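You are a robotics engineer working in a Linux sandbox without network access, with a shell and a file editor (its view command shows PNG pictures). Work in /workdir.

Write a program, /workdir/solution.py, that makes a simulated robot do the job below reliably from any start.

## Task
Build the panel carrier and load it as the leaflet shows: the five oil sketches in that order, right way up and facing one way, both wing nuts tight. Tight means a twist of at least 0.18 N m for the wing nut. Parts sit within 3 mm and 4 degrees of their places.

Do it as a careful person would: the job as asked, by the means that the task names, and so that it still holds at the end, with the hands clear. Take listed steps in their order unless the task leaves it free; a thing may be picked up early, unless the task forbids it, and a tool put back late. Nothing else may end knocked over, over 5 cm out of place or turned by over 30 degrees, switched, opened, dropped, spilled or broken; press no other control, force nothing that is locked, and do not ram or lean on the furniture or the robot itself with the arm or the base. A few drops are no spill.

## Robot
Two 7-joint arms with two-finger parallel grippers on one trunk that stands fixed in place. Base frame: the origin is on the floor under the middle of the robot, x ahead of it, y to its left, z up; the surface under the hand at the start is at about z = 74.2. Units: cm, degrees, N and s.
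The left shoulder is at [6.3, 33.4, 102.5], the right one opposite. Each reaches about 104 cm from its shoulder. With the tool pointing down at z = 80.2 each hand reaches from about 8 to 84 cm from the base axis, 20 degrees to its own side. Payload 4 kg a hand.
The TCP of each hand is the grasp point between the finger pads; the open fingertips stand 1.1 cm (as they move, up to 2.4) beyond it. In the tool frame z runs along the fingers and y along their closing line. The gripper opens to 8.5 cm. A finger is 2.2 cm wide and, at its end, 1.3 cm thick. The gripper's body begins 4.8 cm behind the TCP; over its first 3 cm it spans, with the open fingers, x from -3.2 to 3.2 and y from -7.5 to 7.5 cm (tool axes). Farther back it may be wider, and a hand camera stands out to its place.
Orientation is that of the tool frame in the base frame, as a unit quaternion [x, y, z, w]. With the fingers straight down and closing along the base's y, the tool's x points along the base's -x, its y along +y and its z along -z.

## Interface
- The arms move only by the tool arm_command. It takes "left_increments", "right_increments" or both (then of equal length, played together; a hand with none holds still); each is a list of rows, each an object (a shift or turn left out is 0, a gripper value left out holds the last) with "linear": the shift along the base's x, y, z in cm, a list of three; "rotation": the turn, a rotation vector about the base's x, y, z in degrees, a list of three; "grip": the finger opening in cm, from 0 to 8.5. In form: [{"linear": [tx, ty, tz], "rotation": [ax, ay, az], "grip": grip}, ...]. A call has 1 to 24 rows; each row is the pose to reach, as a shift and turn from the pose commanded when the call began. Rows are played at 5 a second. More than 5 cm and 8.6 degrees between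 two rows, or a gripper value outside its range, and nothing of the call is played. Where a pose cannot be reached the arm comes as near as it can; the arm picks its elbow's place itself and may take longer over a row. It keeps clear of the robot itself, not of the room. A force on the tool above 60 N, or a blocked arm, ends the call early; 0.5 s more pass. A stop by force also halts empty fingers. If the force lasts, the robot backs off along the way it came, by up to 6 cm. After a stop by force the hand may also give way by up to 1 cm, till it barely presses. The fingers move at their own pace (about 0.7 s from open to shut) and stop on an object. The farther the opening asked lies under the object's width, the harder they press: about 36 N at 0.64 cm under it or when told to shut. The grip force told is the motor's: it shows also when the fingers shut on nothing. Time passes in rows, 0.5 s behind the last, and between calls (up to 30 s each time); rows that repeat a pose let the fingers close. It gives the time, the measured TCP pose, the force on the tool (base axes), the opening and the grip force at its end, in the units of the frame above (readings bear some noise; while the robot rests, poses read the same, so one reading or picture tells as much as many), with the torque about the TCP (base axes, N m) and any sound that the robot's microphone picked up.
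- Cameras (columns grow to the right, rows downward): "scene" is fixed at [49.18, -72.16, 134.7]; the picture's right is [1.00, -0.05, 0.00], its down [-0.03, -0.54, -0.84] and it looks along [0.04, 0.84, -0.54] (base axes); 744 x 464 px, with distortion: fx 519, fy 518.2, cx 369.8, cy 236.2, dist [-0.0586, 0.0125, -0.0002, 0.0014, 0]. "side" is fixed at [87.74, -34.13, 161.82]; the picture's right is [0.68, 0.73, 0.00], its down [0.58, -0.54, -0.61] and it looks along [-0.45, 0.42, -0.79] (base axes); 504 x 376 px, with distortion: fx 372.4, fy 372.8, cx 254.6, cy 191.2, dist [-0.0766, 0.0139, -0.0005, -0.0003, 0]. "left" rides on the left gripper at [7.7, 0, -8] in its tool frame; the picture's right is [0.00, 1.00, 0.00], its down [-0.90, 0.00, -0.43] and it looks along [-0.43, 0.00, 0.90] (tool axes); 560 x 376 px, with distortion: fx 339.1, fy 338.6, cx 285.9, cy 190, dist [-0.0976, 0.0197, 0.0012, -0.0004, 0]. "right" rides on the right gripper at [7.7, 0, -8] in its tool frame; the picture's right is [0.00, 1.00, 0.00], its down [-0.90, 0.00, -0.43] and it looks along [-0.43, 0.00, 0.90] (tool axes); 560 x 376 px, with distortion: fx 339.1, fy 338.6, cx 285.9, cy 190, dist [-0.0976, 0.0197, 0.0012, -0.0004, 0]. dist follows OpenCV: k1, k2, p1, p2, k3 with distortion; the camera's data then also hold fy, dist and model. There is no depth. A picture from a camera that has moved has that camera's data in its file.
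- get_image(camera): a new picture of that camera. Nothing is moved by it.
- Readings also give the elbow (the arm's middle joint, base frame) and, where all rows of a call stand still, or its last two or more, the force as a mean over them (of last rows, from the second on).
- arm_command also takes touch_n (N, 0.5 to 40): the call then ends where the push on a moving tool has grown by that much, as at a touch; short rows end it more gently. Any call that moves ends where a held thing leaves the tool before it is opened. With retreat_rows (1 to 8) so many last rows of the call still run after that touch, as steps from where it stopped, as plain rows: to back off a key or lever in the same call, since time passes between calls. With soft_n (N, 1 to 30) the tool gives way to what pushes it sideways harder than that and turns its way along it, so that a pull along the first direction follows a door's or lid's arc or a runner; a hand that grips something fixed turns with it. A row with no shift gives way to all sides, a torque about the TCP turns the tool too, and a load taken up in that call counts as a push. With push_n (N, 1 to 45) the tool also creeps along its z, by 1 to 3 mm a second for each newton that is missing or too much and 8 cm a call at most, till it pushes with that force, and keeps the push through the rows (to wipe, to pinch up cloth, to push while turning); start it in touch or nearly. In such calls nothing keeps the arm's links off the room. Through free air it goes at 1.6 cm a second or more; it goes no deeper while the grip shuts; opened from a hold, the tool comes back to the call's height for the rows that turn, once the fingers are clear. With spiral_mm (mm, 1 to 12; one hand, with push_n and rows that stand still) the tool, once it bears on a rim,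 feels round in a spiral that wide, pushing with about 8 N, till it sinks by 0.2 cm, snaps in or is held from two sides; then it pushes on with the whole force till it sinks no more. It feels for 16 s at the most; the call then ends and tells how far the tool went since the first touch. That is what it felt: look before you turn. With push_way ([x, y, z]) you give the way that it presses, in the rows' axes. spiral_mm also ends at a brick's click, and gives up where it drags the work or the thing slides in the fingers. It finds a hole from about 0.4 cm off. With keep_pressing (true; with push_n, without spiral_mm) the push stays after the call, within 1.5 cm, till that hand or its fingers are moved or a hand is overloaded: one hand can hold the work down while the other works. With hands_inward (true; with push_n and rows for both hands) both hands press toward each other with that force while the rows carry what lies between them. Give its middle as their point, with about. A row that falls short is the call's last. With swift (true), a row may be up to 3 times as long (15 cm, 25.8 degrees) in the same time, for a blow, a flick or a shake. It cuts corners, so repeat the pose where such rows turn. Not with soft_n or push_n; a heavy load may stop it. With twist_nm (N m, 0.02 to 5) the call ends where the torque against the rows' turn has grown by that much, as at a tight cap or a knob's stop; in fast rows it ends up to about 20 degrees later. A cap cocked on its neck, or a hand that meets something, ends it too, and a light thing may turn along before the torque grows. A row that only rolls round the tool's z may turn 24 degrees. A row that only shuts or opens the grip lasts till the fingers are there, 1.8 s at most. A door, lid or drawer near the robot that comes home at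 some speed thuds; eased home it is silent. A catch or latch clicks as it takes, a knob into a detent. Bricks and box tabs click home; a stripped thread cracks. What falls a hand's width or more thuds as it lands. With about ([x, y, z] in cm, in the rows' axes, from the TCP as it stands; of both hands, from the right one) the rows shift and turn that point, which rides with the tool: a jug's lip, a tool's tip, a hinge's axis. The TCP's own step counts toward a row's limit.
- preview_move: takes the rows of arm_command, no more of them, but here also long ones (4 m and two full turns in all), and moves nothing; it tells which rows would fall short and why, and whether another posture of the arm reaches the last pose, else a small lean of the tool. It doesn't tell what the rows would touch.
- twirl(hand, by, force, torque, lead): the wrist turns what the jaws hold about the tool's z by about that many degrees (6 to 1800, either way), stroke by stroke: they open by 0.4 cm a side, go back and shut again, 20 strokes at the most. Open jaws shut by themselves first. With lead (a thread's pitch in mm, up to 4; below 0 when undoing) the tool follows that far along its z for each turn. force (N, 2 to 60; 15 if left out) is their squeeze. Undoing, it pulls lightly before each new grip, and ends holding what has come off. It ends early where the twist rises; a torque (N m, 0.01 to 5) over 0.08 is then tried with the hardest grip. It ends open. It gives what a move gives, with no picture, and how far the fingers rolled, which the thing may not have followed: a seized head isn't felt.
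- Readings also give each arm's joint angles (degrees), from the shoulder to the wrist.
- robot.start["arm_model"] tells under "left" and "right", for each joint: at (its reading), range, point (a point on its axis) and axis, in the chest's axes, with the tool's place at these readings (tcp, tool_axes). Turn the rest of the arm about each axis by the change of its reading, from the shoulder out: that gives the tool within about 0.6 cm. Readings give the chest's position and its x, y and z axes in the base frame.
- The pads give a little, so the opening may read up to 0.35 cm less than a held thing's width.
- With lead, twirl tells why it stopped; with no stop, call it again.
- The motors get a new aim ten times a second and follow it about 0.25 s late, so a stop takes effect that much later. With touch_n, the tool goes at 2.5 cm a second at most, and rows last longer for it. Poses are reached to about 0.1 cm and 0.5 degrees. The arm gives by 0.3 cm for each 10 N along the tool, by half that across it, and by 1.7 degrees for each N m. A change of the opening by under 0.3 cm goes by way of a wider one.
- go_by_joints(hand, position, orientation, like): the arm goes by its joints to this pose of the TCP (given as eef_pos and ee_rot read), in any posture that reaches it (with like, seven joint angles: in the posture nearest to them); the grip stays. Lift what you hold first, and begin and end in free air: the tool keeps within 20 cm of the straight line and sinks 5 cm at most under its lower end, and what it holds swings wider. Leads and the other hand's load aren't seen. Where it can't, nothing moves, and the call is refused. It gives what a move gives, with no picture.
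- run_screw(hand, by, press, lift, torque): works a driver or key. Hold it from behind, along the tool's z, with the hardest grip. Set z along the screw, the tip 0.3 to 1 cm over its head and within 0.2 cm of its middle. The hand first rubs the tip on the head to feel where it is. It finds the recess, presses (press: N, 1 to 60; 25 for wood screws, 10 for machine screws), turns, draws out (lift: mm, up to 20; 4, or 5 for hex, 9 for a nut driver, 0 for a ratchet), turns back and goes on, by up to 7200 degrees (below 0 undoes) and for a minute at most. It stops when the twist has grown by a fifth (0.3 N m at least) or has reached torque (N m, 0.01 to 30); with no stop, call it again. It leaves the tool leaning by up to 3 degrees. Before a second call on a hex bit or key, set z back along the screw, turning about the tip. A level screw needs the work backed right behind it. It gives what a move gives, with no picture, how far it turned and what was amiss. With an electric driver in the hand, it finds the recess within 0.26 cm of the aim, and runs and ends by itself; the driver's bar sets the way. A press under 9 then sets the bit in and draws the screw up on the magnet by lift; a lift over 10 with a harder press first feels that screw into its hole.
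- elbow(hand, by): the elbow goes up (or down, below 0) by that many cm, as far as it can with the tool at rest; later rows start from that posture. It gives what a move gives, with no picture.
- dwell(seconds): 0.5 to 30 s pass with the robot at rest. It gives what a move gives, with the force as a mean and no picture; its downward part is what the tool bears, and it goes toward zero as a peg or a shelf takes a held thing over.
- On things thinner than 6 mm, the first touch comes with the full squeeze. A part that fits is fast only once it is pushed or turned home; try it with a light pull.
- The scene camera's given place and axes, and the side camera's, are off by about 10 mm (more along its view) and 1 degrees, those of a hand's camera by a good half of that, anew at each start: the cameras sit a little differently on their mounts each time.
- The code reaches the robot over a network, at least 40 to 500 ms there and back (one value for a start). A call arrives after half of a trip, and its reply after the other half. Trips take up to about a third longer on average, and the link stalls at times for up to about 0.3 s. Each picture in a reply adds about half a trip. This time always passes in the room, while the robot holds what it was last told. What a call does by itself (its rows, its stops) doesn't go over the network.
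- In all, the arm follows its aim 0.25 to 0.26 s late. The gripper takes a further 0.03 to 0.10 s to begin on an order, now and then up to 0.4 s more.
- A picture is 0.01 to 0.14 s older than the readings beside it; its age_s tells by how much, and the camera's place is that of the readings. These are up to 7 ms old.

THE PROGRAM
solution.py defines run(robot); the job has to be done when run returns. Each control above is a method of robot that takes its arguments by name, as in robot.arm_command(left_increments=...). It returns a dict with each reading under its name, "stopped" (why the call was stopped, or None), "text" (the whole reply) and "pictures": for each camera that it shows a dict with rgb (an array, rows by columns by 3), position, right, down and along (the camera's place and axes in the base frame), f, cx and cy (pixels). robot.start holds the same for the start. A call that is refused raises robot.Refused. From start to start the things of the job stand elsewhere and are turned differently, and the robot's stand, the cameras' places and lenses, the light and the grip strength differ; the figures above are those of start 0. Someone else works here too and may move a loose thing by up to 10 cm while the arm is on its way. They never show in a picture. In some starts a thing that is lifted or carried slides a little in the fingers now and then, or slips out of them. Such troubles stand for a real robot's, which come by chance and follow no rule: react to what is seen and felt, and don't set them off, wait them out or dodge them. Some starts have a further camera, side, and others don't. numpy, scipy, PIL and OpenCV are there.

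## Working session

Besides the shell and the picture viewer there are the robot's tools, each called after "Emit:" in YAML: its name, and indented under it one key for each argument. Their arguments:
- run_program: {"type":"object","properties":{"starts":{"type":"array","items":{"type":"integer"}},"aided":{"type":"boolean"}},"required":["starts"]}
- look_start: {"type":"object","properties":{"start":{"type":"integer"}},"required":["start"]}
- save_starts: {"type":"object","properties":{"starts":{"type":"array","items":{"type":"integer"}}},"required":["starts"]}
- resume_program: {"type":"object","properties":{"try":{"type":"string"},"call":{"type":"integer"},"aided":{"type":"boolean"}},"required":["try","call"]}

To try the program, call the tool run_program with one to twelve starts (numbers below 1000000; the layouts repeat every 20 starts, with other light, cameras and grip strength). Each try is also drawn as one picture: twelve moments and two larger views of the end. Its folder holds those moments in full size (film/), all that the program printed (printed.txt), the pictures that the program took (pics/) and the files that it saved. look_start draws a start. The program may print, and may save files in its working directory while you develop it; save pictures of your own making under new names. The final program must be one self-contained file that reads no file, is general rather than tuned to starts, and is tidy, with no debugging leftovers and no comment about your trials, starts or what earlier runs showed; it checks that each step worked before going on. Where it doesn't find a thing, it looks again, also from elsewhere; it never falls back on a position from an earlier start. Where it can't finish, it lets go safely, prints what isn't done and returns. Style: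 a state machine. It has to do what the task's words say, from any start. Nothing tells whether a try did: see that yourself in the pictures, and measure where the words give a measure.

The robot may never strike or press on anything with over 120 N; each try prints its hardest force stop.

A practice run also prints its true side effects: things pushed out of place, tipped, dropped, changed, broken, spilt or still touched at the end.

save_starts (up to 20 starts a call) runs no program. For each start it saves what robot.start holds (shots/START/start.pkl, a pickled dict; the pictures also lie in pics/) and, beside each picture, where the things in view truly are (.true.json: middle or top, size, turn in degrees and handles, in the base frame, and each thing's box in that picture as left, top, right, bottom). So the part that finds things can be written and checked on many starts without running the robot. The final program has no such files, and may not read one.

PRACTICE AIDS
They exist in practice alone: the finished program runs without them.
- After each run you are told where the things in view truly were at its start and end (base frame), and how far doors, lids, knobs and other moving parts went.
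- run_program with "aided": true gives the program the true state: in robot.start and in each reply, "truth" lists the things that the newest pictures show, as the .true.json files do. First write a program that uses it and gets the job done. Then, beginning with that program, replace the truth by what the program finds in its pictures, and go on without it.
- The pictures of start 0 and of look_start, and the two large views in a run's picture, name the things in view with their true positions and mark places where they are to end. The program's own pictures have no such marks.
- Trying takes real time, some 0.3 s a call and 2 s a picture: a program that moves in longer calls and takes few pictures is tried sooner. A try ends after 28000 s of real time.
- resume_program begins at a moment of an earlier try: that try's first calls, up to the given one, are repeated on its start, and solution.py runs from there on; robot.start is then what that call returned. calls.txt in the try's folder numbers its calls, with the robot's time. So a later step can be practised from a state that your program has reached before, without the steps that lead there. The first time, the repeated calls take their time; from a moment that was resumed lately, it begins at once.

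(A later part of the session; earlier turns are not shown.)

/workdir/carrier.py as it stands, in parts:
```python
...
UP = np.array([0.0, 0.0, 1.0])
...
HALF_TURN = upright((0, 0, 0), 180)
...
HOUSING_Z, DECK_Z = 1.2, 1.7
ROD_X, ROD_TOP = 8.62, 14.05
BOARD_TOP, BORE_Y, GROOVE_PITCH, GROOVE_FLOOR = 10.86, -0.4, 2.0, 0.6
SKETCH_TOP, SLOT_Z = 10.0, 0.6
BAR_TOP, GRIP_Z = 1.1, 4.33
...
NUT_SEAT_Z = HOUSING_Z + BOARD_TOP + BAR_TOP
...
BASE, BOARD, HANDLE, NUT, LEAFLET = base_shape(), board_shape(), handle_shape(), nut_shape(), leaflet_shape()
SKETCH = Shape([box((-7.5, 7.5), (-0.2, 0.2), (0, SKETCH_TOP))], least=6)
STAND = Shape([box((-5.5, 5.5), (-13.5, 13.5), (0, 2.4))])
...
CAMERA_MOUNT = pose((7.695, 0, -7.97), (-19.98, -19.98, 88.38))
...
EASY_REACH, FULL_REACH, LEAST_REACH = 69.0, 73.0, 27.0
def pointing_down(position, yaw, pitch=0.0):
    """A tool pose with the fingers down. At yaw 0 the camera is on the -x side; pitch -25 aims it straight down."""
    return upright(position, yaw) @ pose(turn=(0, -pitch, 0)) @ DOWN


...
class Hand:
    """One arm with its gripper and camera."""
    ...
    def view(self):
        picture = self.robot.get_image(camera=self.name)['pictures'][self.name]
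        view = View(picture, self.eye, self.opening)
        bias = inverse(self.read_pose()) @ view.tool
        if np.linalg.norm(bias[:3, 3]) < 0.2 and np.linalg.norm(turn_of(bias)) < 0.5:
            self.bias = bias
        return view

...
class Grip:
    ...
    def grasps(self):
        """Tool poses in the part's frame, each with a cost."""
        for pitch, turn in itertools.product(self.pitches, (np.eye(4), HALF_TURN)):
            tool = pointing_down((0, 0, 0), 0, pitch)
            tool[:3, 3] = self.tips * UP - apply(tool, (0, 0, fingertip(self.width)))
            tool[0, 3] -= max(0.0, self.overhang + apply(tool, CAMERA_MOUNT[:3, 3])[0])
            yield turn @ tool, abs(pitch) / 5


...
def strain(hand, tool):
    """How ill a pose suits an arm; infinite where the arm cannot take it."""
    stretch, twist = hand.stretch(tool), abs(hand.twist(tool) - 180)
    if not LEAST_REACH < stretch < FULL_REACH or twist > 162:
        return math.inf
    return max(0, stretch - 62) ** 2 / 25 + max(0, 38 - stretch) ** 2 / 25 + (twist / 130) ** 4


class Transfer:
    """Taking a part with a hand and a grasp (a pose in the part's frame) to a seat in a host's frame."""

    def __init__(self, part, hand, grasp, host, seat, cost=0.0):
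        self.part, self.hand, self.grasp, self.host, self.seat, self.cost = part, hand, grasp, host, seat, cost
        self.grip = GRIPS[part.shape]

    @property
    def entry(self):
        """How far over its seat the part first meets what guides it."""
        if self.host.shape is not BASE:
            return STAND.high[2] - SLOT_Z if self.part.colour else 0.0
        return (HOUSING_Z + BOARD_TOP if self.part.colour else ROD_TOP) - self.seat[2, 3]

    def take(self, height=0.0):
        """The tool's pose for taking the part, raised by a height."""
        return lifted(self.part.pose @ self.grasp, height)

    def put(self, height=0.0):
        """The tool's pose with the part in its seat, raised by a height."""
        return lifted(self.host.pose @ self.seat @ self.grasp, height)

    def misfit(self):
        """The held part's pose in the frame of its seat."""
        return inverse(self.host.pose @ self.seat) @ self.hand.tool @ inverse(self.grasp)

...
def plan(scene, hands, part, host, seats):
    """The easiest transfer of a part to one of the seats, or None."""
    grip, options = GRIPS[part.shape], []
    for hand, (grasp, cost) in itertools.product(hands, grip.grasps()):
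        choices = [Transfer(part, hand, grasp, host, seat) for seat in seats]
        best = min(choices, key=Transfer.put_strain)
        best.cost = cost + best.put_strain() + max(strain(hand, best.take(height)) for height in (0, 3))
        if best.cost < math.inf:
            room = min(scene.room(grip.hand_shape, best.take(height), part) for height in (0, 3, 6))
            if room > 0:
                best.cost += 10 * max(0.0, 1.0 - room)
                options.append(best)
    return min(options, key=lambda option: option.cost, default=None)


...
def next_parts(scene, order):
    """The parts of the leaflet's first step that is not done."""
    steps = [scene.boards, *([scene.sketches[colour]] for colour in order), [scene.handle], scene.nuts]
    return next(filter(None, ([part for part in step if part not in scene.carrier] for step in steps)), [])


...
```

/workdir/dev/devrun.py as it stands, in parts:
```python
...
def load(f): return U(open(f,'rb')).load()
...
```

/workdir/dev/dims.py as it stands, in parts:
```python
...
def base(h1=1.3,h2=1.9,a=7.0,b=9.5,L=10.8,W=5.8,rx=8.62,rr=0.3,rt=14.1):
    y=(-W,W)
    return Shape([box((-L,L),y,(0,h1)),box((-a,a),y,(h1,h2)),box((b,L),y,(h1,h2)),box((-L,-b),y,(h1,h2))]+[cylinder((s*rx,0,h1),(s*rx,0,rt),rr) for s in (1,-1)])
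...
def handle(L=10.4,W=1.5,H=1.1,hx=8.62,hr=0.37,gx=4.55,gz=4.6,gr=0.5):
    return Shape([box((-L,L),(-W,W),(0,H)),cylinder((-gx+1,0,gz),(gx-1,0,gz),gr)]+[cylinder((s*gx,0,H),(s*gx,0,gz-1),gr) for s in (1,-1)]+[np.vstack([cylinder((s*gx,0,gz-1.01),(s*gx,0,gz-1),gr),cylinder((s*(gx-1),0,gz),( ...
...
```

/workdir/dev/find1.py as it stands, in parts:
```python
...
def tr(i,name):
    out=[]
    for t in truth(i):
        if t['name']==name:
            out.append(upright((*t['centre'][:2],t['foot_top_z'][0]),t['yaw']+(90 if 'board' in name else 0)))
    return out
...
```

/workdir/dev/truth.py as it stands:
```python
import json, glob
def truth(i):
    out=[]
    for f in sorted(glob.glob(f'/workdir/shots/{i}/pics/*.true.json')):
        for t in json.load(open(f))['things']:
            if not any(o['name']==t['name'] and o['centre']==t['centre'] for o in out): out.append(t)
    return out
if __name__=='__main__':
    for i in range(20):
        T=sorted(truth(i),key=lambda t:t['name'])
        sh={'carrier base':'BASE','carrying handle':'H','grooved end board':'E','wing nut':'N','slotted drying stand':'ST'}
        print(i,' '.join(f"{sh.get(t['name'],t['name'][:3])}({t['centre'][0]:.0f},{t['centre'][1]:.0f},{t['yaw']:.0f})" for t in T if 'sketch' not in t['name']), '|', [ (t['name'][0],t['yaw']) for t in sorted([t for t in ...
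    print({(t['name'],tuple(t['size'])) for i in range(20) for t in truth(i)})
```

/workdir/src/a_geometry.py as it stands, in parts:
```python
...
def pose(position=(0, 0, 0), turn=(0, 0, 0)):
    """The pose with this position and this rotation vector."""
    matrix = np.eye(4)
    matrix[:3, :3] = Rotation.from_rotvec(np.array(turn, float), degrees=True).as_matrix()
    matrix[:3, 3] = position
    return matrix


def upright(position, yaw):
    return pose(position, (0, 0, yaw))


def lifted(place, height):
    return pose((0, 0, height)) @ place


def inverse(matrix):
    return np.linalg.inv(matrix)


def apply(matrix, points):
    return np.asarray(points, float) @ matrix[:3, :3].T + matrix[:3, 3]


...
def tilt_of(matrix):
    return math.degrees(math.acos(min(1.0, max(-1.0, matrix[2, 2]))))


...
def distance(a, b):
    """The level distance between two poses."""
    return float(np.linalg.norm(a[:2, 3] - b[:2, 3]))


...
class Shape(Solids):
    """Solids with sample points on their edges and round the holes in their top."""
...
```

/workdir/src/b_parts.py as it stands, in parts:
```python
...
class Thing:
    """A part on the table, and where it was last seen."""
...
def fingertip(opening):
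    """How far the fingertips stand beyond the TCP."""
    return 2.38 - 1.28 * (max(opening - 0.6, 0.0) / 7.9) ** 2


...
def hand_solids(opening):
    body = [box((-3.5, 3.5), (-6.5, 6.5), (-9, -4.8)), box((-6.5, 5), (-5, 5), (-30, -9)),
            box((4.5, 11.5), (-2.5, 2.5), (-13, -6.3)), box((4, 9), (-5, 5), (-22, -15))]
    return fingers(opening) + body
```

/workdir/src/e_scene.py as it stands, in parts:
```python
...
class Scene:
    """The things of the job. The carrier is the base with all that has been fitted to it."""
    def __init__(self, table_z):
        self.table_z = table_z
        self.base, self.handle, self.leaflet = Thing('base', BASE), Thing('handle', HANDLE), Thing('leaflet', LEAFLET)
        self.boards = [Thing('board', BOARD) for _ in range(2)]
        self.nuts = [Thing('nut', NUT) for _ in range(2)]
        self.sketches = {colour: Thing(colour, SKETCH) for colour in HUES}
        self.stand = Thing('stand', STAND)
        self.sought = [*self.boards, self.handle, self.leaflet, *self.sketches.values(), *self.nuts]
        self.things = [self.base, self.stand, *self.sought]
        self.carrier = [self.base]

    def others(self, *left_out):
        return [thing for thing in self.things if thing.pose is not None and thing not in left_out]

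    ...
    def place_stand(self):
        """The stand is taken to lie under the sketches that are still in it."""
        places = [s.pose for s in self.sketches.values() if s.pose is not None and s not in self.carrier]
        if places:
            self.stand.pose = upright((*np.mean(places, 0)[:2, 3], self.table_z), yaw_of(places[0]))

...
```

View /workdir/start0/pics/000_scene.png

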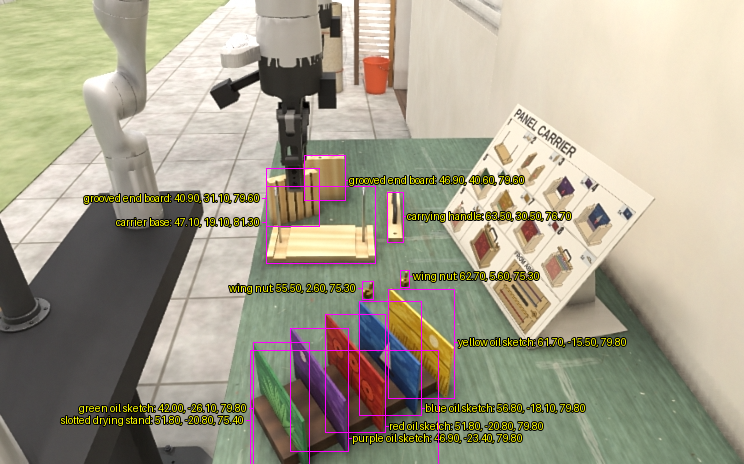

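```bash
cd /workdir; cat dev/plan1.py dev/find4.py dev/find1.py dev/lv.py dev/m.py dev/log.sh dev/build.sh; ls runs dev; ls runs/017*; cat runs/017*/log.txt | cut -c1-200 | tail -45
```

```text
from find1 import *
import pickle
ORDER=('purple','blue','green','yellow','red')
class R: pass
def mk(i):
    r=R(); r.start=pickle.load(open(f'/workdir/shots/{i}/start.pkl','rb')); hands=[Hand(r,n) for n in('right','left')]
    sc=Scene(74.2); sc.base.pose=tr(i,'carrier base')[0]; sc.handle.pose=tr(i,'carrying handle')[0]
    for t,p in zip(sc.boards+sc.nuts,tr(i,'grooved end board')+tr(i,'wing nut')): t.pose=p
    for c in ORDER: sc.sketches[c].pose=tr(i,c+' oil sketch')[0]
    sc.place_stand()
    L=tr(i,'leaflet')
    sc.leaflet.pose=L[0]@pose((0,-9.5,0)) if L else upright((sc.base.pose[0,3]+28,0,74.2),-90)
    if sc.base.pose[:3,1]@sc.sketches['red'].pose[:3,1]<0: sc.base.pose=sc.base.pose@HALF_TURN
    return sc,hands
def go(sc,hands):
    out=[]
    while parts:=next_parts(sc,ORDER):
        t=plan_step(sc,hands,parts,ORDER)
        if t is None: out.append(parts[0].name.upper()+' NONE'); break
        room=sc.room(t.grip.hand_shape,t.take(),t.part)
        out.append(f"{t.part.name[:2]}{t.hand.name[0].upper()} {t.cost:.0f}"+(f" p{180-tilt_of(t.grasp):.0f}" if tilt_of(t.grasp)<179 else '')+(f" r{room:.1f}" if room<1.5 else ''))
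        t.part.pose=sc.base.pose@t.seat; sc.carrier.append(t.part)
    return out
if __name__=='__main__':
  for i in range(20):
    t=time.time(); print(i,' | '.join(go(*mk(i))),round(time.time()-t))
from find1 import *
N={'base':'carrier base','board':'grooved end board','handle':'carrying handle','nut':'wing nut','leaflet':'leaflet'}
for i in map(int,sys.argv[1:]):
    S=pickle.load(open(f'/workdir/dev/sv{i}.pkl','rb')); V=S['left']+S['right']+[S['leaf']]
    sc=Scene(74.2); t0=time.time(); out=[]
    for t in sc.things:
        f=sc.search(t,V)
        if f is None: out.append(t.name+' NONE'); continue
        t.pose=f.pose; p=f.pose@pose((0,9.3*(t.name=='leaflet'),0))
        out.append(f"{t.name[:3]} {f.support:.2f} {match(p,tr(i,N.get(t.name,t.name+' oil sketch')),180 if t.name in('base','handle','nut') else 360)}")
    print(i,round(time.time()-t0),' | '.join(out))
import sys, pickle, time
sys.path[:0]=['/workdir','/workdir/dev']
from carrier import *
from truth import truth
np.set_printoptions(precision=2,suppress=True,linewidth=200)
Z=74.2
def tr(i,name):
    out=[]
    for t in truth(i):
        if t['name']==name:
            out.append(upright((*t['centre'][:2],t['foot_top_z'][0]),t['yaw']+(90 if 'board' in name else 0)))
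    return out
def match(p,T,period=360):
    if not T: return ''
    t=min(T,key=lambda t:distance(t,p)); d=inverse(t)@p
    return f"{d[0,3]:.1f},{d[1,3]:.1f},{wrap(yaw_of(d),period):.0f}" if distance(t,p)<2 else 'X'
if __name__=='__main__':
  for i in map(int,sys.argv[1:]):
    S=pickle.load(open(f'/workdir/dev/sv{i}.pkl','rb')); V=S['left']+S['right']+[S['leaf']]
    for name,cue,lev,tpl,rad,per in [('carrier base','wood',1.5,footprint(BASE,1.0,1.5),14.5,180),('grooved end board','wood',BOARD_TOP,footprint(BOARD,10.8,1.0),7.2,360),
        ('carrying handle','wood',BAR_TOP,footprint(HANDLE,1.0,1.0),12,180),('wing nut','yellow',1.3,footprint(NUT,0.97,1.2),3.8,180),
        ('red oil sketch','red',10,footprint(SKETCH,9,0.8),8.5,180),('green oil sketch','green',10,footprint(SKETCH,9,0.8),8.5,180),('leaflet','paper',0,lower_edge,24.5,360)]:
        t=time.time(); C=candidates(V,cue,Z+lev,tpl,rad,per,count=4,step=0.4 if name in('leaflet','carrier base') else 0.2)
        print(i,name[:9],f'{time.time()-t:.1f}s',' | '.join(f"{s:.2f} {match(p,tr(i,name),per)}" for s,p in C))
import sys, json, glob
sys.path[:0]=['/workdir','/workdir/dev']
from carrier import *
import devrun
from devrun import fmt, load
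def rundir(n): return glob.glob(f'/workdir/runs/{n:03d}_*')[0]
def state(n,call):
    return load(sorted(glob.glob(f'{rundir(n)}/s{call:04d}_*.pkl'))[-1])[0]
def pics(n): return sorted(glob.glob(rundir(n)+'/pics/*.png'),key=lambda f:int(f.split('/')[-1].split('_')[0]))
def view(f,job,opening):
    d=json.load(open(f[:-4]+'.json')); d['rgb']=cv2.imread(f)[...,::-1]
    return View(d,[h for h in job.hands if h.name in f.split('/')[-1]][0].eye,opening)
def draw(v,parts,place,others=(),sc=2,im=None,col=(0,0,255)):
    if im is None: im=cv2.resize(v.rgb[...,::-1],None,fx=sc,fy=sc,interpolation=cv2.INTER_CUBIC)
    p=edge_samples(parts,place,v,others)[:,:3]
    for q in (v.project(apply(place,p))+.5)*sc-.5: cv2.circle(im,(int(round(q[0])),int(round(q[1]))),1,col,-1)
    return im
import sys, cv2, numpy as np, os
# usage: m.py out cols scale rot files...
out,cols,sc,rot=sys.argv[1],int(sys.argv[2]),float(sys.argv[3]),int(sys.argv[4])
ims=[]
for f in sys.argv[5:]:
    im=cv2.imread(f)
    if rot: im=im[::-1,::-1].copy()
    im=cv2.resize(im,None,fx=sc,fy=sc,interpolation=cv2.INTER_CUBIC if sc>1 else cv2.INTER_AREA)
    cv2.putText(im,os.path.basename(f)[:-4],(3,14),0,0.5,(0,255,255),1)
    ims.append(im)
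H=max(i.shape[0] for i in ims);W=max(i.shape[1] for i in ims)
rows=(len(ims)+cols-1)//cols
M=np.zeros((H*rows,W*cols,3),np.uint8)
for k,i in enumerate(ims): M[k//cols*H:k//cols*H+i.shape[0],k%cols*W:k%cols*W+i.shape[1]]=i
cv2.imwrite('/workdir/view/'+out+'.png',M)
d=$(ls -d /workdir/runs/* | tail -1); echo $d; cat $d/log.txt | cut -c1-${1:-260}
cd /workdir; cat src/[a-z]_*.py > carrier.py
dev:
__pycache__
build.sh
cal0.py
cal1.py
col.py
col2.py
cue1.py
dbg.py
devrun.py
dims.py
dims1.py
f_job_old.py
find1.py
find2.py
find3.py
find4.py
leaf1.py
log.sh
lv.py
m.py
meas0.py
mont.py
plan1.py
reach.py
survey_solution.py
sv0.pkl
sv1.pkl
sv10.pkl
sv11.pkl
sv12.pkl
sv14.pkl
sv15.pkl
sv16.pkl
sv17.pkl
sv19.pkl
sv2.pkl
sv3.pkl
sv4.pkl
sv6.pkl
sv8.pkl
t1.py
truth.py

runs:
002_start1
003_start1
004_start1
005_start0
005_start1
005_start11
006_start10
006_start12
006_start14
006_start15
006_start16
006_start17
006_start19
006_start2
006_start3
006_start4
006_start6
006_start8
007_start1
008_start1
009_start1
010_start1
011_start1
012_start1
013_start1
014_start1
015_start1
016_start1
017_start1
calls.txt
film
film.png
log.txt
pics
printed.txt
solution.py
126 p0 resume diff [-0.30 -0.08 0.15 | 1.1 -0.6 -179.7]
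126 p0 resume diff [-0.00 0.01 -0.01 | 0.0 -0.0 -0.0]
133 p1 stroke0  [-0.17 -0.07 1.76 | 0.1 -0.2 159.3] [-1.1 -1.   0.3] [-0.03, 0.03, 0.01] 1.17 t=302.4
136 p1 stroke1  [-0.17 -0.05 1.83 | 0.4 -0.4 158.9] [ 0.  -0.8  0.6] [0.01, -0.03, -0.01] 1.17 t=311.5
139 p1 stroke2  [-0.13 -0.15 1.89 | -0.0 -0.7 158.6] [-1.4  0.2  0. ] [0.03, 0.12, 0.02] 1.17 t=320.6
142 p1 stroke3  [-0.20 -0.12 1.78 | 1.1 -0.7 158.6] [-2.4 -0.1 -0.6] [-0.04, -0.02, -0.04] 1.25 t=329.7
146 p2 stroke4  [-0.16 -0.04 1.69 | 0.8 -1.6 158.3] [-2.   0.5  0.6] [0.05, 0.03, 0.03] 1.22 t=339.4
149 p2 stroke5  [-0.01 -0.11 1.63 | 1.1 -0.7 158.3] [-0.4  0.4  0.2] [-0.02, 0.0, 0.03] 1.22 t=348.8
152 p2 stroke6  [-0.06 -0.24 1.31 | 0.1 -1.1 157.8] [0.  0.1 0.1] [-0.02, 0.01, -0.01] 1.22 t=358.9
155 p2 stroke7  [-0.02 0.00 1.51 | 0.3 -1.0 157.9] [0.  0.2 1.1] [0.01, 0.03, 0.01] 1.22 t=369.0
159 p3 stroke8  [-0.15 -0.06 1.47 | 0.4 0.1 158.1] [-0.1  0.4 -0.7] [0.02, -0.02, -0.01] 1.22 t=378.9
162 p3 stroke9  [-0.15 -0.25 1.23 | 0.6 -0.3 158.3] [-0.6 -0.6  0.6] [0.02, 0.01, 0.03] 1.22 t=388.8
165 p3 stroke10  [0.04 -0.06 1.42 | 0.2 -0.8 158.3] [-2.3 -2.6  1.6] [-0.07, 0.05, 0.05] 1.28 t=399.1
168 p3 stroke11 stopped in row 4 ( [0.02 0.04 1.19 | -0.2 -0.2 -37.5] [ 0.5  0.8 -0.2] [-0.01, -0.01, 0.01] 1.20 t=406.4
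169 p3 step  [0.03 0.05 1.06 | -0.3 -0.2 -42.2] [-0.02 -0.06 -0.18] [-0.02, -0.02, -0.01] 1.20 t=407.9
170 p3 step  [0.02 -0.03 1.13 | -0.5 -0.1 -47.0] [-1.86 -0.26 -0.51] [0.0, 0.05, 0.02] 1.20 t=409.4
171 p3 stroke11 stopped in row 2 ( [0.01 -0.02 1.16 | -0.5 0.1 -54.6] [-0.2  0.2  0.7] [-0.01, -0.02, 0.0] 1.20 t=410.6
172 p3 step  [0.03 -0.08 1.15 | -0.7 -0.0 -59.7] [-0.42 -0.23 -0.29] [0.0, 0.05, 0.02] 1.20 t=412.1
173 p3 step  [0.01 -0.09 1.14 | -0.8 0.1 -64.5] [-0.22 -0.23  0.05] [0.0, 0.01, 0.13] 1.42 t=413.6
174 p3 step  [0.07 -0.12 1.14 | -0.5 0.0 -69.2] [-2.55  0.16  0.31] [0.11, 0.04, 0.3] 1.58 t=415.1
175 p3 step  [-0.05 -0.22 1.15 | -0.9 0.1 -74.0] [-2.32  1.08  0.4 ] [0.02, 0.06, 0.34] 1.61 t=416.5
176 p3 step  [-0.15 -0.17 1.15 | -0.6 0.2 -79.0] [-2.88  2.59  0.13] [0.07, 0.06, 0.29] 1.59 t=417.9
177 p3 step  [-0.22 -0.10 1.16 | -0.8 -0.0 -84.2] [-2.67  3.6   1.56] [0.05, 0.03, 0.21] 1.52 t=419.4
178 p3 step  [-0.25 -0.11 1.15 | -0.9 0.1 -89.3] [-2.45  2.71  1.38] [0.14, 0.04, 0.26] 1.55 t=420.9
179 p3 step  [-0.13 -0.07 1.14 | -0.8 -0.1 -94.1] [-1.66  2.23  0.79] [0.08, 0.01, 0.27] 1.55 t=422.4
180 p3 step  [-0.18 -0.11 1.13 | -1.1 -0.1 -99.1] [-2.15  3.41  1.29] [0.1, -0.01, 0.25] 1.58 t=423.8
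181 p3 step  [-0.03 -0.19 1.13 | -0.6 -0.0 -104.3] [-0.56  0.94  0.13] [0.03, 0.01, 0.26] 1.54 t=425.3
182 p3 step  [-0.16 -0.15 1.16 | -0.8 0.1 -109.0] [-1.42  2.22  0.25] [0.04, 0.03, 0.39] 1.64 t=426.8
186 p5 carrier [0.06 0.10 0.05 | -0.1 0.0 -0.2] 0.08 1452
Traceback (most recent call last):
  File "/workdir/dev/devrun.py", line 56, in main
    if hook: hook(job,state)
             ~~~~^^^^^^^^^^^
  File "solution.py", line 31, in hook
    h.view(); h.set_grip(2.6); h.shift((0,0,6)); job.see_carrier([h.view()])
                                                 ~~~~~~~~~~~~~~~^^^^^^^^^^^^
  File "/workdir/carrier.py", line 1081, in see_carrier
    raise Setback('the carrier is not where it was')
carrier.Setback: the carrier is not where it was
186 p5 == end t=430 real=186
```

```bash
cd /workdir; cat > src/f_plan.py <<'EOF'


# ---------------------------------------------------------------- choosing a hand and a grasp

STROKE_START = 280.0


class Grip:
    """One way to hold a kind of part.

    width: between the pads; opening: to come down with; tips: the fingertips' height over the part's foot;
    yaws, pitches: turns of the hand about the vertical and about its closing line;
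    overhang: how far from the part's middle the camera has to stand to see the part's end;
    aside: a level shift of the tool, in its own axes, from which the seat is in plain view.
    """

    def __init__(self, width, opening, tips, pitches=(0,), yaws=(0, 180), overhang=0.0, aside=(-4, 0, 0)):
        self.width, self.opening, self.tips = width, opening, tips
        self.pitches, self.yaws, self.overhang, self.aside = pitches, yaws, overhang, aside
        self.hand_shape = Shape(hand_solids(opening), spacing=0.7)

    def grasps(self):
        """Tool poses in the part's frame, each with a cost."""
        for pitch, yaw in itertools.product(self.pitches, self.yaws):
            tool = pointing_down((0, 0, 0), 0, pitch)
            tool[:3, 3] = self.tips * UP - apply(tool, (0, 0, fingertip(self.width)))
            tool[0, 3] -= max(0.0, self.overhang + apply(tool, CAMERA_MOUNT[:3, 3])[0])
            yield upright((0, 0, 0), yaw) @ tool, abs(pitch) / 5


# The first grip of each kind is the one for fitting; the others only serve to fetch a part from an awkward place.
GRIPS = {
    BOARD: [Grip(2.4, 4.2, BOARD_TOP - 3.4, (0, 15, -10), aside=(-7, 0, 0)),
            Grip(2.4, 4.2, BOARD_TOP - 3.4, (30, -25))],
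    SKETCH: [Grip(0.4, 2.2, SKETCH_TOP - 1.6, (0, 12, 24, -10), overhang=9.2, aside=(-3, 4, 0))],
    HANDLE: [Grip(3.0, 4.8, 0.25, overhang=9.4, aside=(0, 4, 0)),
             Grip(0.9, 3.0, GRIP_Z - 1.0, (0, 20, -20, 35))],
    NUT: [Grip(0.4, 2.2, 1.35),
          Grip(0.4, 2.2, 1.5, (15, -15, 30, -30)),
          Grip(3.72, 5.2, 0.8, (0, 15, -15, 30, -30), yaws=(90, 270))],
}


def strain(hand, tool):
    """How ill a pose suits an arm; infinite where the arm cannot take it."""
    stretch, twist = hand.stretch(tool), abs(hand.twist(tool) - 180)
    if not LEAST_REACH < stretch < FULL_REACH or twist > 162:
        return math.inf
    return max(0, stretch - 62) ** 2 / 25 + max(0, 38 - stretch) ** 2 / 25 + (twist / 130) ** 4


class Transfer:
    """Taking a part with a hand and a grasp (a pose in the part's frame) to a seat in a host's frame."""

    def __init__(self, part, hand, grip, grasp, host, seat):
        self.part, self.hand, self.grip, self.grasp, self.host, self.seat = part, hand, grip, grasp, host, seat
        self.cost = 0.0

    @property
    def fitting(self):
        return self.host.shape is BASE

    @property
    def entry(self):
        """How far over its seat the part first meets what guides it."""
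        if not self.fitting:
            return STAND.high[2] - SLOT_Z if self.part.colour else 0.0
        return (HOUSING_Z + BOARD_TOP if self.part.colour else ROD_TOP) - self.seat[2, 3]

    def take(self, height=0.0):
        """The tool's pose for taking the part, raised by a height."""
        return lifted(self.part.pose @ self.grasp, height)

    def put(self, height=0.0):
        """The tool's pose with the part in its seat, raised by a height."""
        return lifted(self.host.pose @ self.seat @ self.grasp, height)

    def held_pose(self):
        return self.hand.tool @ inverse(self.grasp)

    def misfit(self):
        """The held part's pose in the frame of its seat."""
        return inverse(self.host.pose @ self.seat) @ self.held_pose()

    def put_strain(self):
        cost = strain(self.hand, self.put(self.entry + 0.8))
        if self.fitting and self.part.shape is NUT:
            cost += abs(self.hand.twist(self.put()) - STROKE_START) / 10
        return cost

    def cramp(self, scene, tool, *left_out):
        """How little room the open hand has on its way down to a pose; infinite where it has none."""
        room = min(scene.room(self.grip.hand_shape, lifted(tool, height), self.part, *left_out)
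                   for height in (0, 3, 6, 10))
        return 30 * max(0.0, 1.0 - room) if room > 0.2 else math.inf


def plan(scene, hands, part, host, seats, grips):
    """The easiest transfer of a part to one of the seats, or None."""
    options = []
    for hand, grip in itertools.product(hands, grips):
        for grasp, cost in grip.grasps():
            best = min((Transfer(part, hand, grip, grasp, host, seat) for seat in seats), key=Transfer.put_strain)
            best.cost = cost + best.put_strain() + max(strain(hand, best.take(height)) for height in (0, 3))
            if best.cost < math.inf:
                best.cost += best.cramp(scene, best.take()) + best.cramp(scene, best.put(), *scene.parts_of(host))
            if best.cost < math.inf:
                options.append(best)
    return min(options, key=lambda option: option.cost, default=None)


def next_parts(scene):
    """The parts of the leaflet's first step that is not done."""
    steps = [scene.boards, *([scene.sketches[colour]] for colour in scene.order), [scene.handle], scene.nuts]
    return next(filter(None, ([part for part in step if part not in scene.carrier] for step in steps)), [])


def free_seats(scene, part):
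    """The places in the carrier that are open to a part, each as a list of poses that are equally right."""
    if part.shape is BOARD:
        seats = [[upright((side * (ROD_X + BORE_Y), 0, HOUSING_Z), side * 90)] for side in (-1, 1)]
    elif part.shape is NUT:
        seats = [[upright((side * ROD_X, 0, NUT_SEAT_Z), yaw) for yaw in range(0, 360, 10)] for side in (-1, 1)]
    elif part.shape is HANDLE:
        seats = [[upright((0, 0, HOUSING_Z + BOARD_TOP), yaw) for yaw in (0, 180)]]
    else:
        seats = [[pose((0, (2 - scene.order.index(part.colour)) * GROOVE_PITCH, DECK_Z))]]
    filled = [other.pose for other in scene.carrier if other.shape is part.shape]
    return [poses for poses in seats if all(distance(scene.base.pose @ poses[0], place) > 1 for place in filled)]


def plan_fitting(scene, hands, parts):
    """The transfer of one of these like parts into the carrier that leaves the other one easy too, or None."""
    pairings = [[plan(scene, hands, part, scene.base, seats, GRIPS[part.shape][:1]) for part, seats in zip(parts, order)]
                for order in itertools.permutations(free_seats(scene, parts[0]))]
    best = min(pairings, key=lambda pairing: sum(option.cost if option else 1000 for option in pairing))
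    return min(filter(None, best), key=lambda option: option.cost, default=None)


def free_spots(scene, part):
    """Upright poses on the table with room round the part, the nearest first. They lie among the other things."""
    x, y = np.array([thing.pose[:2, 3] for thing in scene.others(scene.leaflet)]).T
    spots = [upright((a, b, scene.table_z), 0) for a in np.arange(x.min(), x.max() + 1, 3.0)
             for b in np.arange(y.min(), y.max() + 8, 3.0)]
    for spot in sorted(spots, key=lambda spot: distance(spot, part.pose)):
        for yaw in range(0, 360 if part.shape is BOARD else 180, 45):
            if scene.room(part.shape, spot @ upright((0, 0, 0), yaw), part) > 3:
                yield spot @ upright((0, 0, 0), yaw)


def plan_relay(scene, hands, part):
    """A transfer of the part to a spot on the table from which it can be fitted, or None."""
    origin = part.pose
    for spot in itertools.islice(free_spots(scene, part), 150):
        part.pose = spot
        onward = plan_fitting(scene, hands, [part])
        part.pose = origin
        if onward and onward.cramp(scene, spot @ onward.grasp) == 0:
            relay = plan(scene, hands, part, scene.table, [spot], GRIPS[part.shape])
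            if relay:
                return relay
    return None
EOF
python - <<'EOF'
import re
p='/workdir/src/e_scene.py'; s=open(p).read()
s=s.replace("""        self.stand = Thing('stand', STAND)
""","""        self.stand, self.table = Thing('stand', STAND), Thing('table', None, np.eye(4))
""")
s=s.replace("""        self.carrier = [self.base]

""","""        self.carrier, self.order = [self.base], None

    def parts_of(self, host):
        return self.carrier if host is self.base else [host]

""")
open(p,'w').write(s)
EOF
cat > dev/plan1.py <<'EOF'
from find1 import *
import pickle
ORDER=('purple','blue','green','yellow','red')
class R: pass
def mk(i):
    r=R(); r.start=pickle.load(open(f'/workdir/shots/{i}/start.pkl','rb')); hands=[Hand(r,n) for n in('right','left')]
    sc=Scene(74.2); sc.order=ORDER; sc.base.pose=tr(i,'carrier base')[0]; sc.handle.pose=tr(i,'carrying handle')[0]
    for t,p in zip(sc.boards+sc.nuts,tr(i,'grooved end board')+tr(i,'wing nut')): t.pose=p
    for c in ORDER: sc.sketches[c].pose=tr(i,c+' oil sketch')[0]
    sc.place_stand()
    L=tr(i,'leaflet')
    sc.leaflet.pose=L[0]@pose((0,-9.5,0)) if L else upright((sc.base.pose[0,3]+28,0,74.2),-90)
    if sc.base.pose[:3,1]@sc.sketches['red'].pose[:3,1]<0: sc.base.pose=sc.base.pose@HALF_TURN
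    return sc,hands
def go(sc,hands):
    out=[]
    while parts:=next_parts(sc):
        t=plan_fitting(sc,hands,parts) or plan_relay(sc,hands,parts[0])
        if t is None: out.append(parts[0].name.upper()+' NONE'); break
        room=sc.room(t.grip.hand_shape,t.take(),t.part)
        out.append(('' if t.fitting else f'RELAY{GRIPS[t.part.shape].index(t.grip)} {distance(t.seat,t.part.pose):.0f}cm ')+f"{t.part.name[:2]}{t.hand.name[0].upper()} {t.cost:.0f}"+(f" p{180-tilt_of(t.grasp):.0f}" if tilt_of(t.grasp)<179 else '')+(f" r{room:.1f}" if room<1.5 else ''))
        t.part.pose=t.host.pose@t.seat
        if t.fitting: sc.carrier.append(t.part)
    return out
if __name__=='__main__':
  for i in (list(map(int,sys.argv[1:])) or range(20)):
    t=time.time(); print(i,' | '.join(go(*mk(i))),round(time.time()-t),flush=True)
EOF
sh dev/build.sh; cd dev; timeout 550 python plan1.py
```

```text
0 boL 0 r1.5 | boL 0 r1.2 | puL 4 p10 | blR 6 | grL 4 p10 | yeR 3 | reR 2 | haL 0 | nuL 1 | nuL 1 5
1 boL 1 | boL 2 | puR 0 | blR 0 | grR 0 | yeR 0 | reR 0 | haL 0 | nuR 1 | nuL 1 7
2 boR 0 | boR 0 | puR 0 | blR 0 | grR 2 | yeR 0 | reR 0 | haL 0 | nuL 1 | nuR 1 10
3 boL 0 | boR 1 | puR 0 | blR 0 | grR 0 | yeR 0 | reR 0 | haL 0 | nuR 1 | RELAY1 3cm nuR 5 p15 r1.1 | nuR 1 r1.4 14
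4 boL 0 | boL 0 | puR 0 | blR 0 | grR 0 | yeR 0 | reR 0 | haL 0 | nuR 0 | nuL 18 r0.4 8
5 boL 0 | boR 1 | puR 0 | blR 0 | grR 0 | yeR 0 | reR 0 | haL 0 r1.1 | nuL 0 r1.1 | nuR 0 r1.5 8
6 boL 0 | boR 1 | puR 2 | blR 1 | grR 4 | yeR 1 | reR 1 | haL 0 | nuR 1 | nuL 1 r1.2 10
7 boL 0 | boL 1 | puR 1 | blR 0 | grR 2 | yeR 0 | reR 0 | haL 0 | nuL 1 | nuL 1 6
8 boR 1 | boL 1 | puR 0 | blR 0 | grR 0 | yeR 0 | reR 0 | haL 0 r1.5 | nuR 1 r1.1 | nuL 2 9
9 boL 0 | boL 1 | puR 0 | blR 0 | grR 0 | yeR 0 | reR 0 | haL 0 | nuR 1 | nuL 8 r0.8 7
10 boR 0 | boR 0 | puR 0 | blR 0 | grR 0 | yeR 0 | reR 0 | haL 3 | nuL 1 | nuR 23 r0.2 7
11 boL 0 r1.3 | boR 4 p10 | puR 0 | blR 0 | grR 0 | yeR 1 | reR 0 | haL 1 | nuR 2 | nuL 5 6
12 boR 0 | boR 0 | puR 0 | blR 0 | grR 2 | yeR 0 | reR 0 | haR 0 | nuL 0 | nuL 1 8
13 boL 0 | boL 1 | puR 0 | blR 0 | grR 0 | yeR 0 | reR 0 | haL 0 | nuL 1 | RELAY2 5cm nuL 4 p15 r1.0 | nuL 2 r1.0 15
14 boL 0 | boR 0 | puL 4 p10 | blR 0 | grL 3 p10 | yeR 0 | reR 1 | haL 0 | nuL 0 | nuL 13 r0.6 9
15 boL 1 | boL 2 p10 | puR 0 | blR 0 | grR 0 | yeR 1 | reR 0 | haL 1 | nuR 0 | nuR 1 8
16 boL 0 | boL 1 | puR 1 | blR 1 | grR 0 | yeR 0 | reR 0 | haL 0 | nuR 1 | RELAY1 8cm nuR 10 p15 r1.5 | nuR 1 r1.2 15
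17 boL 1 | boR 4 | puR 1 | blR 2 | grR 0 | yeR 5 | reR 0 | haL 0 | nuL 2 | nuR 5 5
18 boL 3 r0.9 | boL 0 | puR 2 | blR 1 | grR 1 | yeR 1 | reR 0 | haL 0 | nuR 3 | nuL 7 r0.8 8
19 boL 0 | boR 1 | puR 0 | blR 0 | grR 0 | yeR 0 | reR 0 | haR 0 | nuR 2 r1.3 | nuR 19 r0.4 8
```

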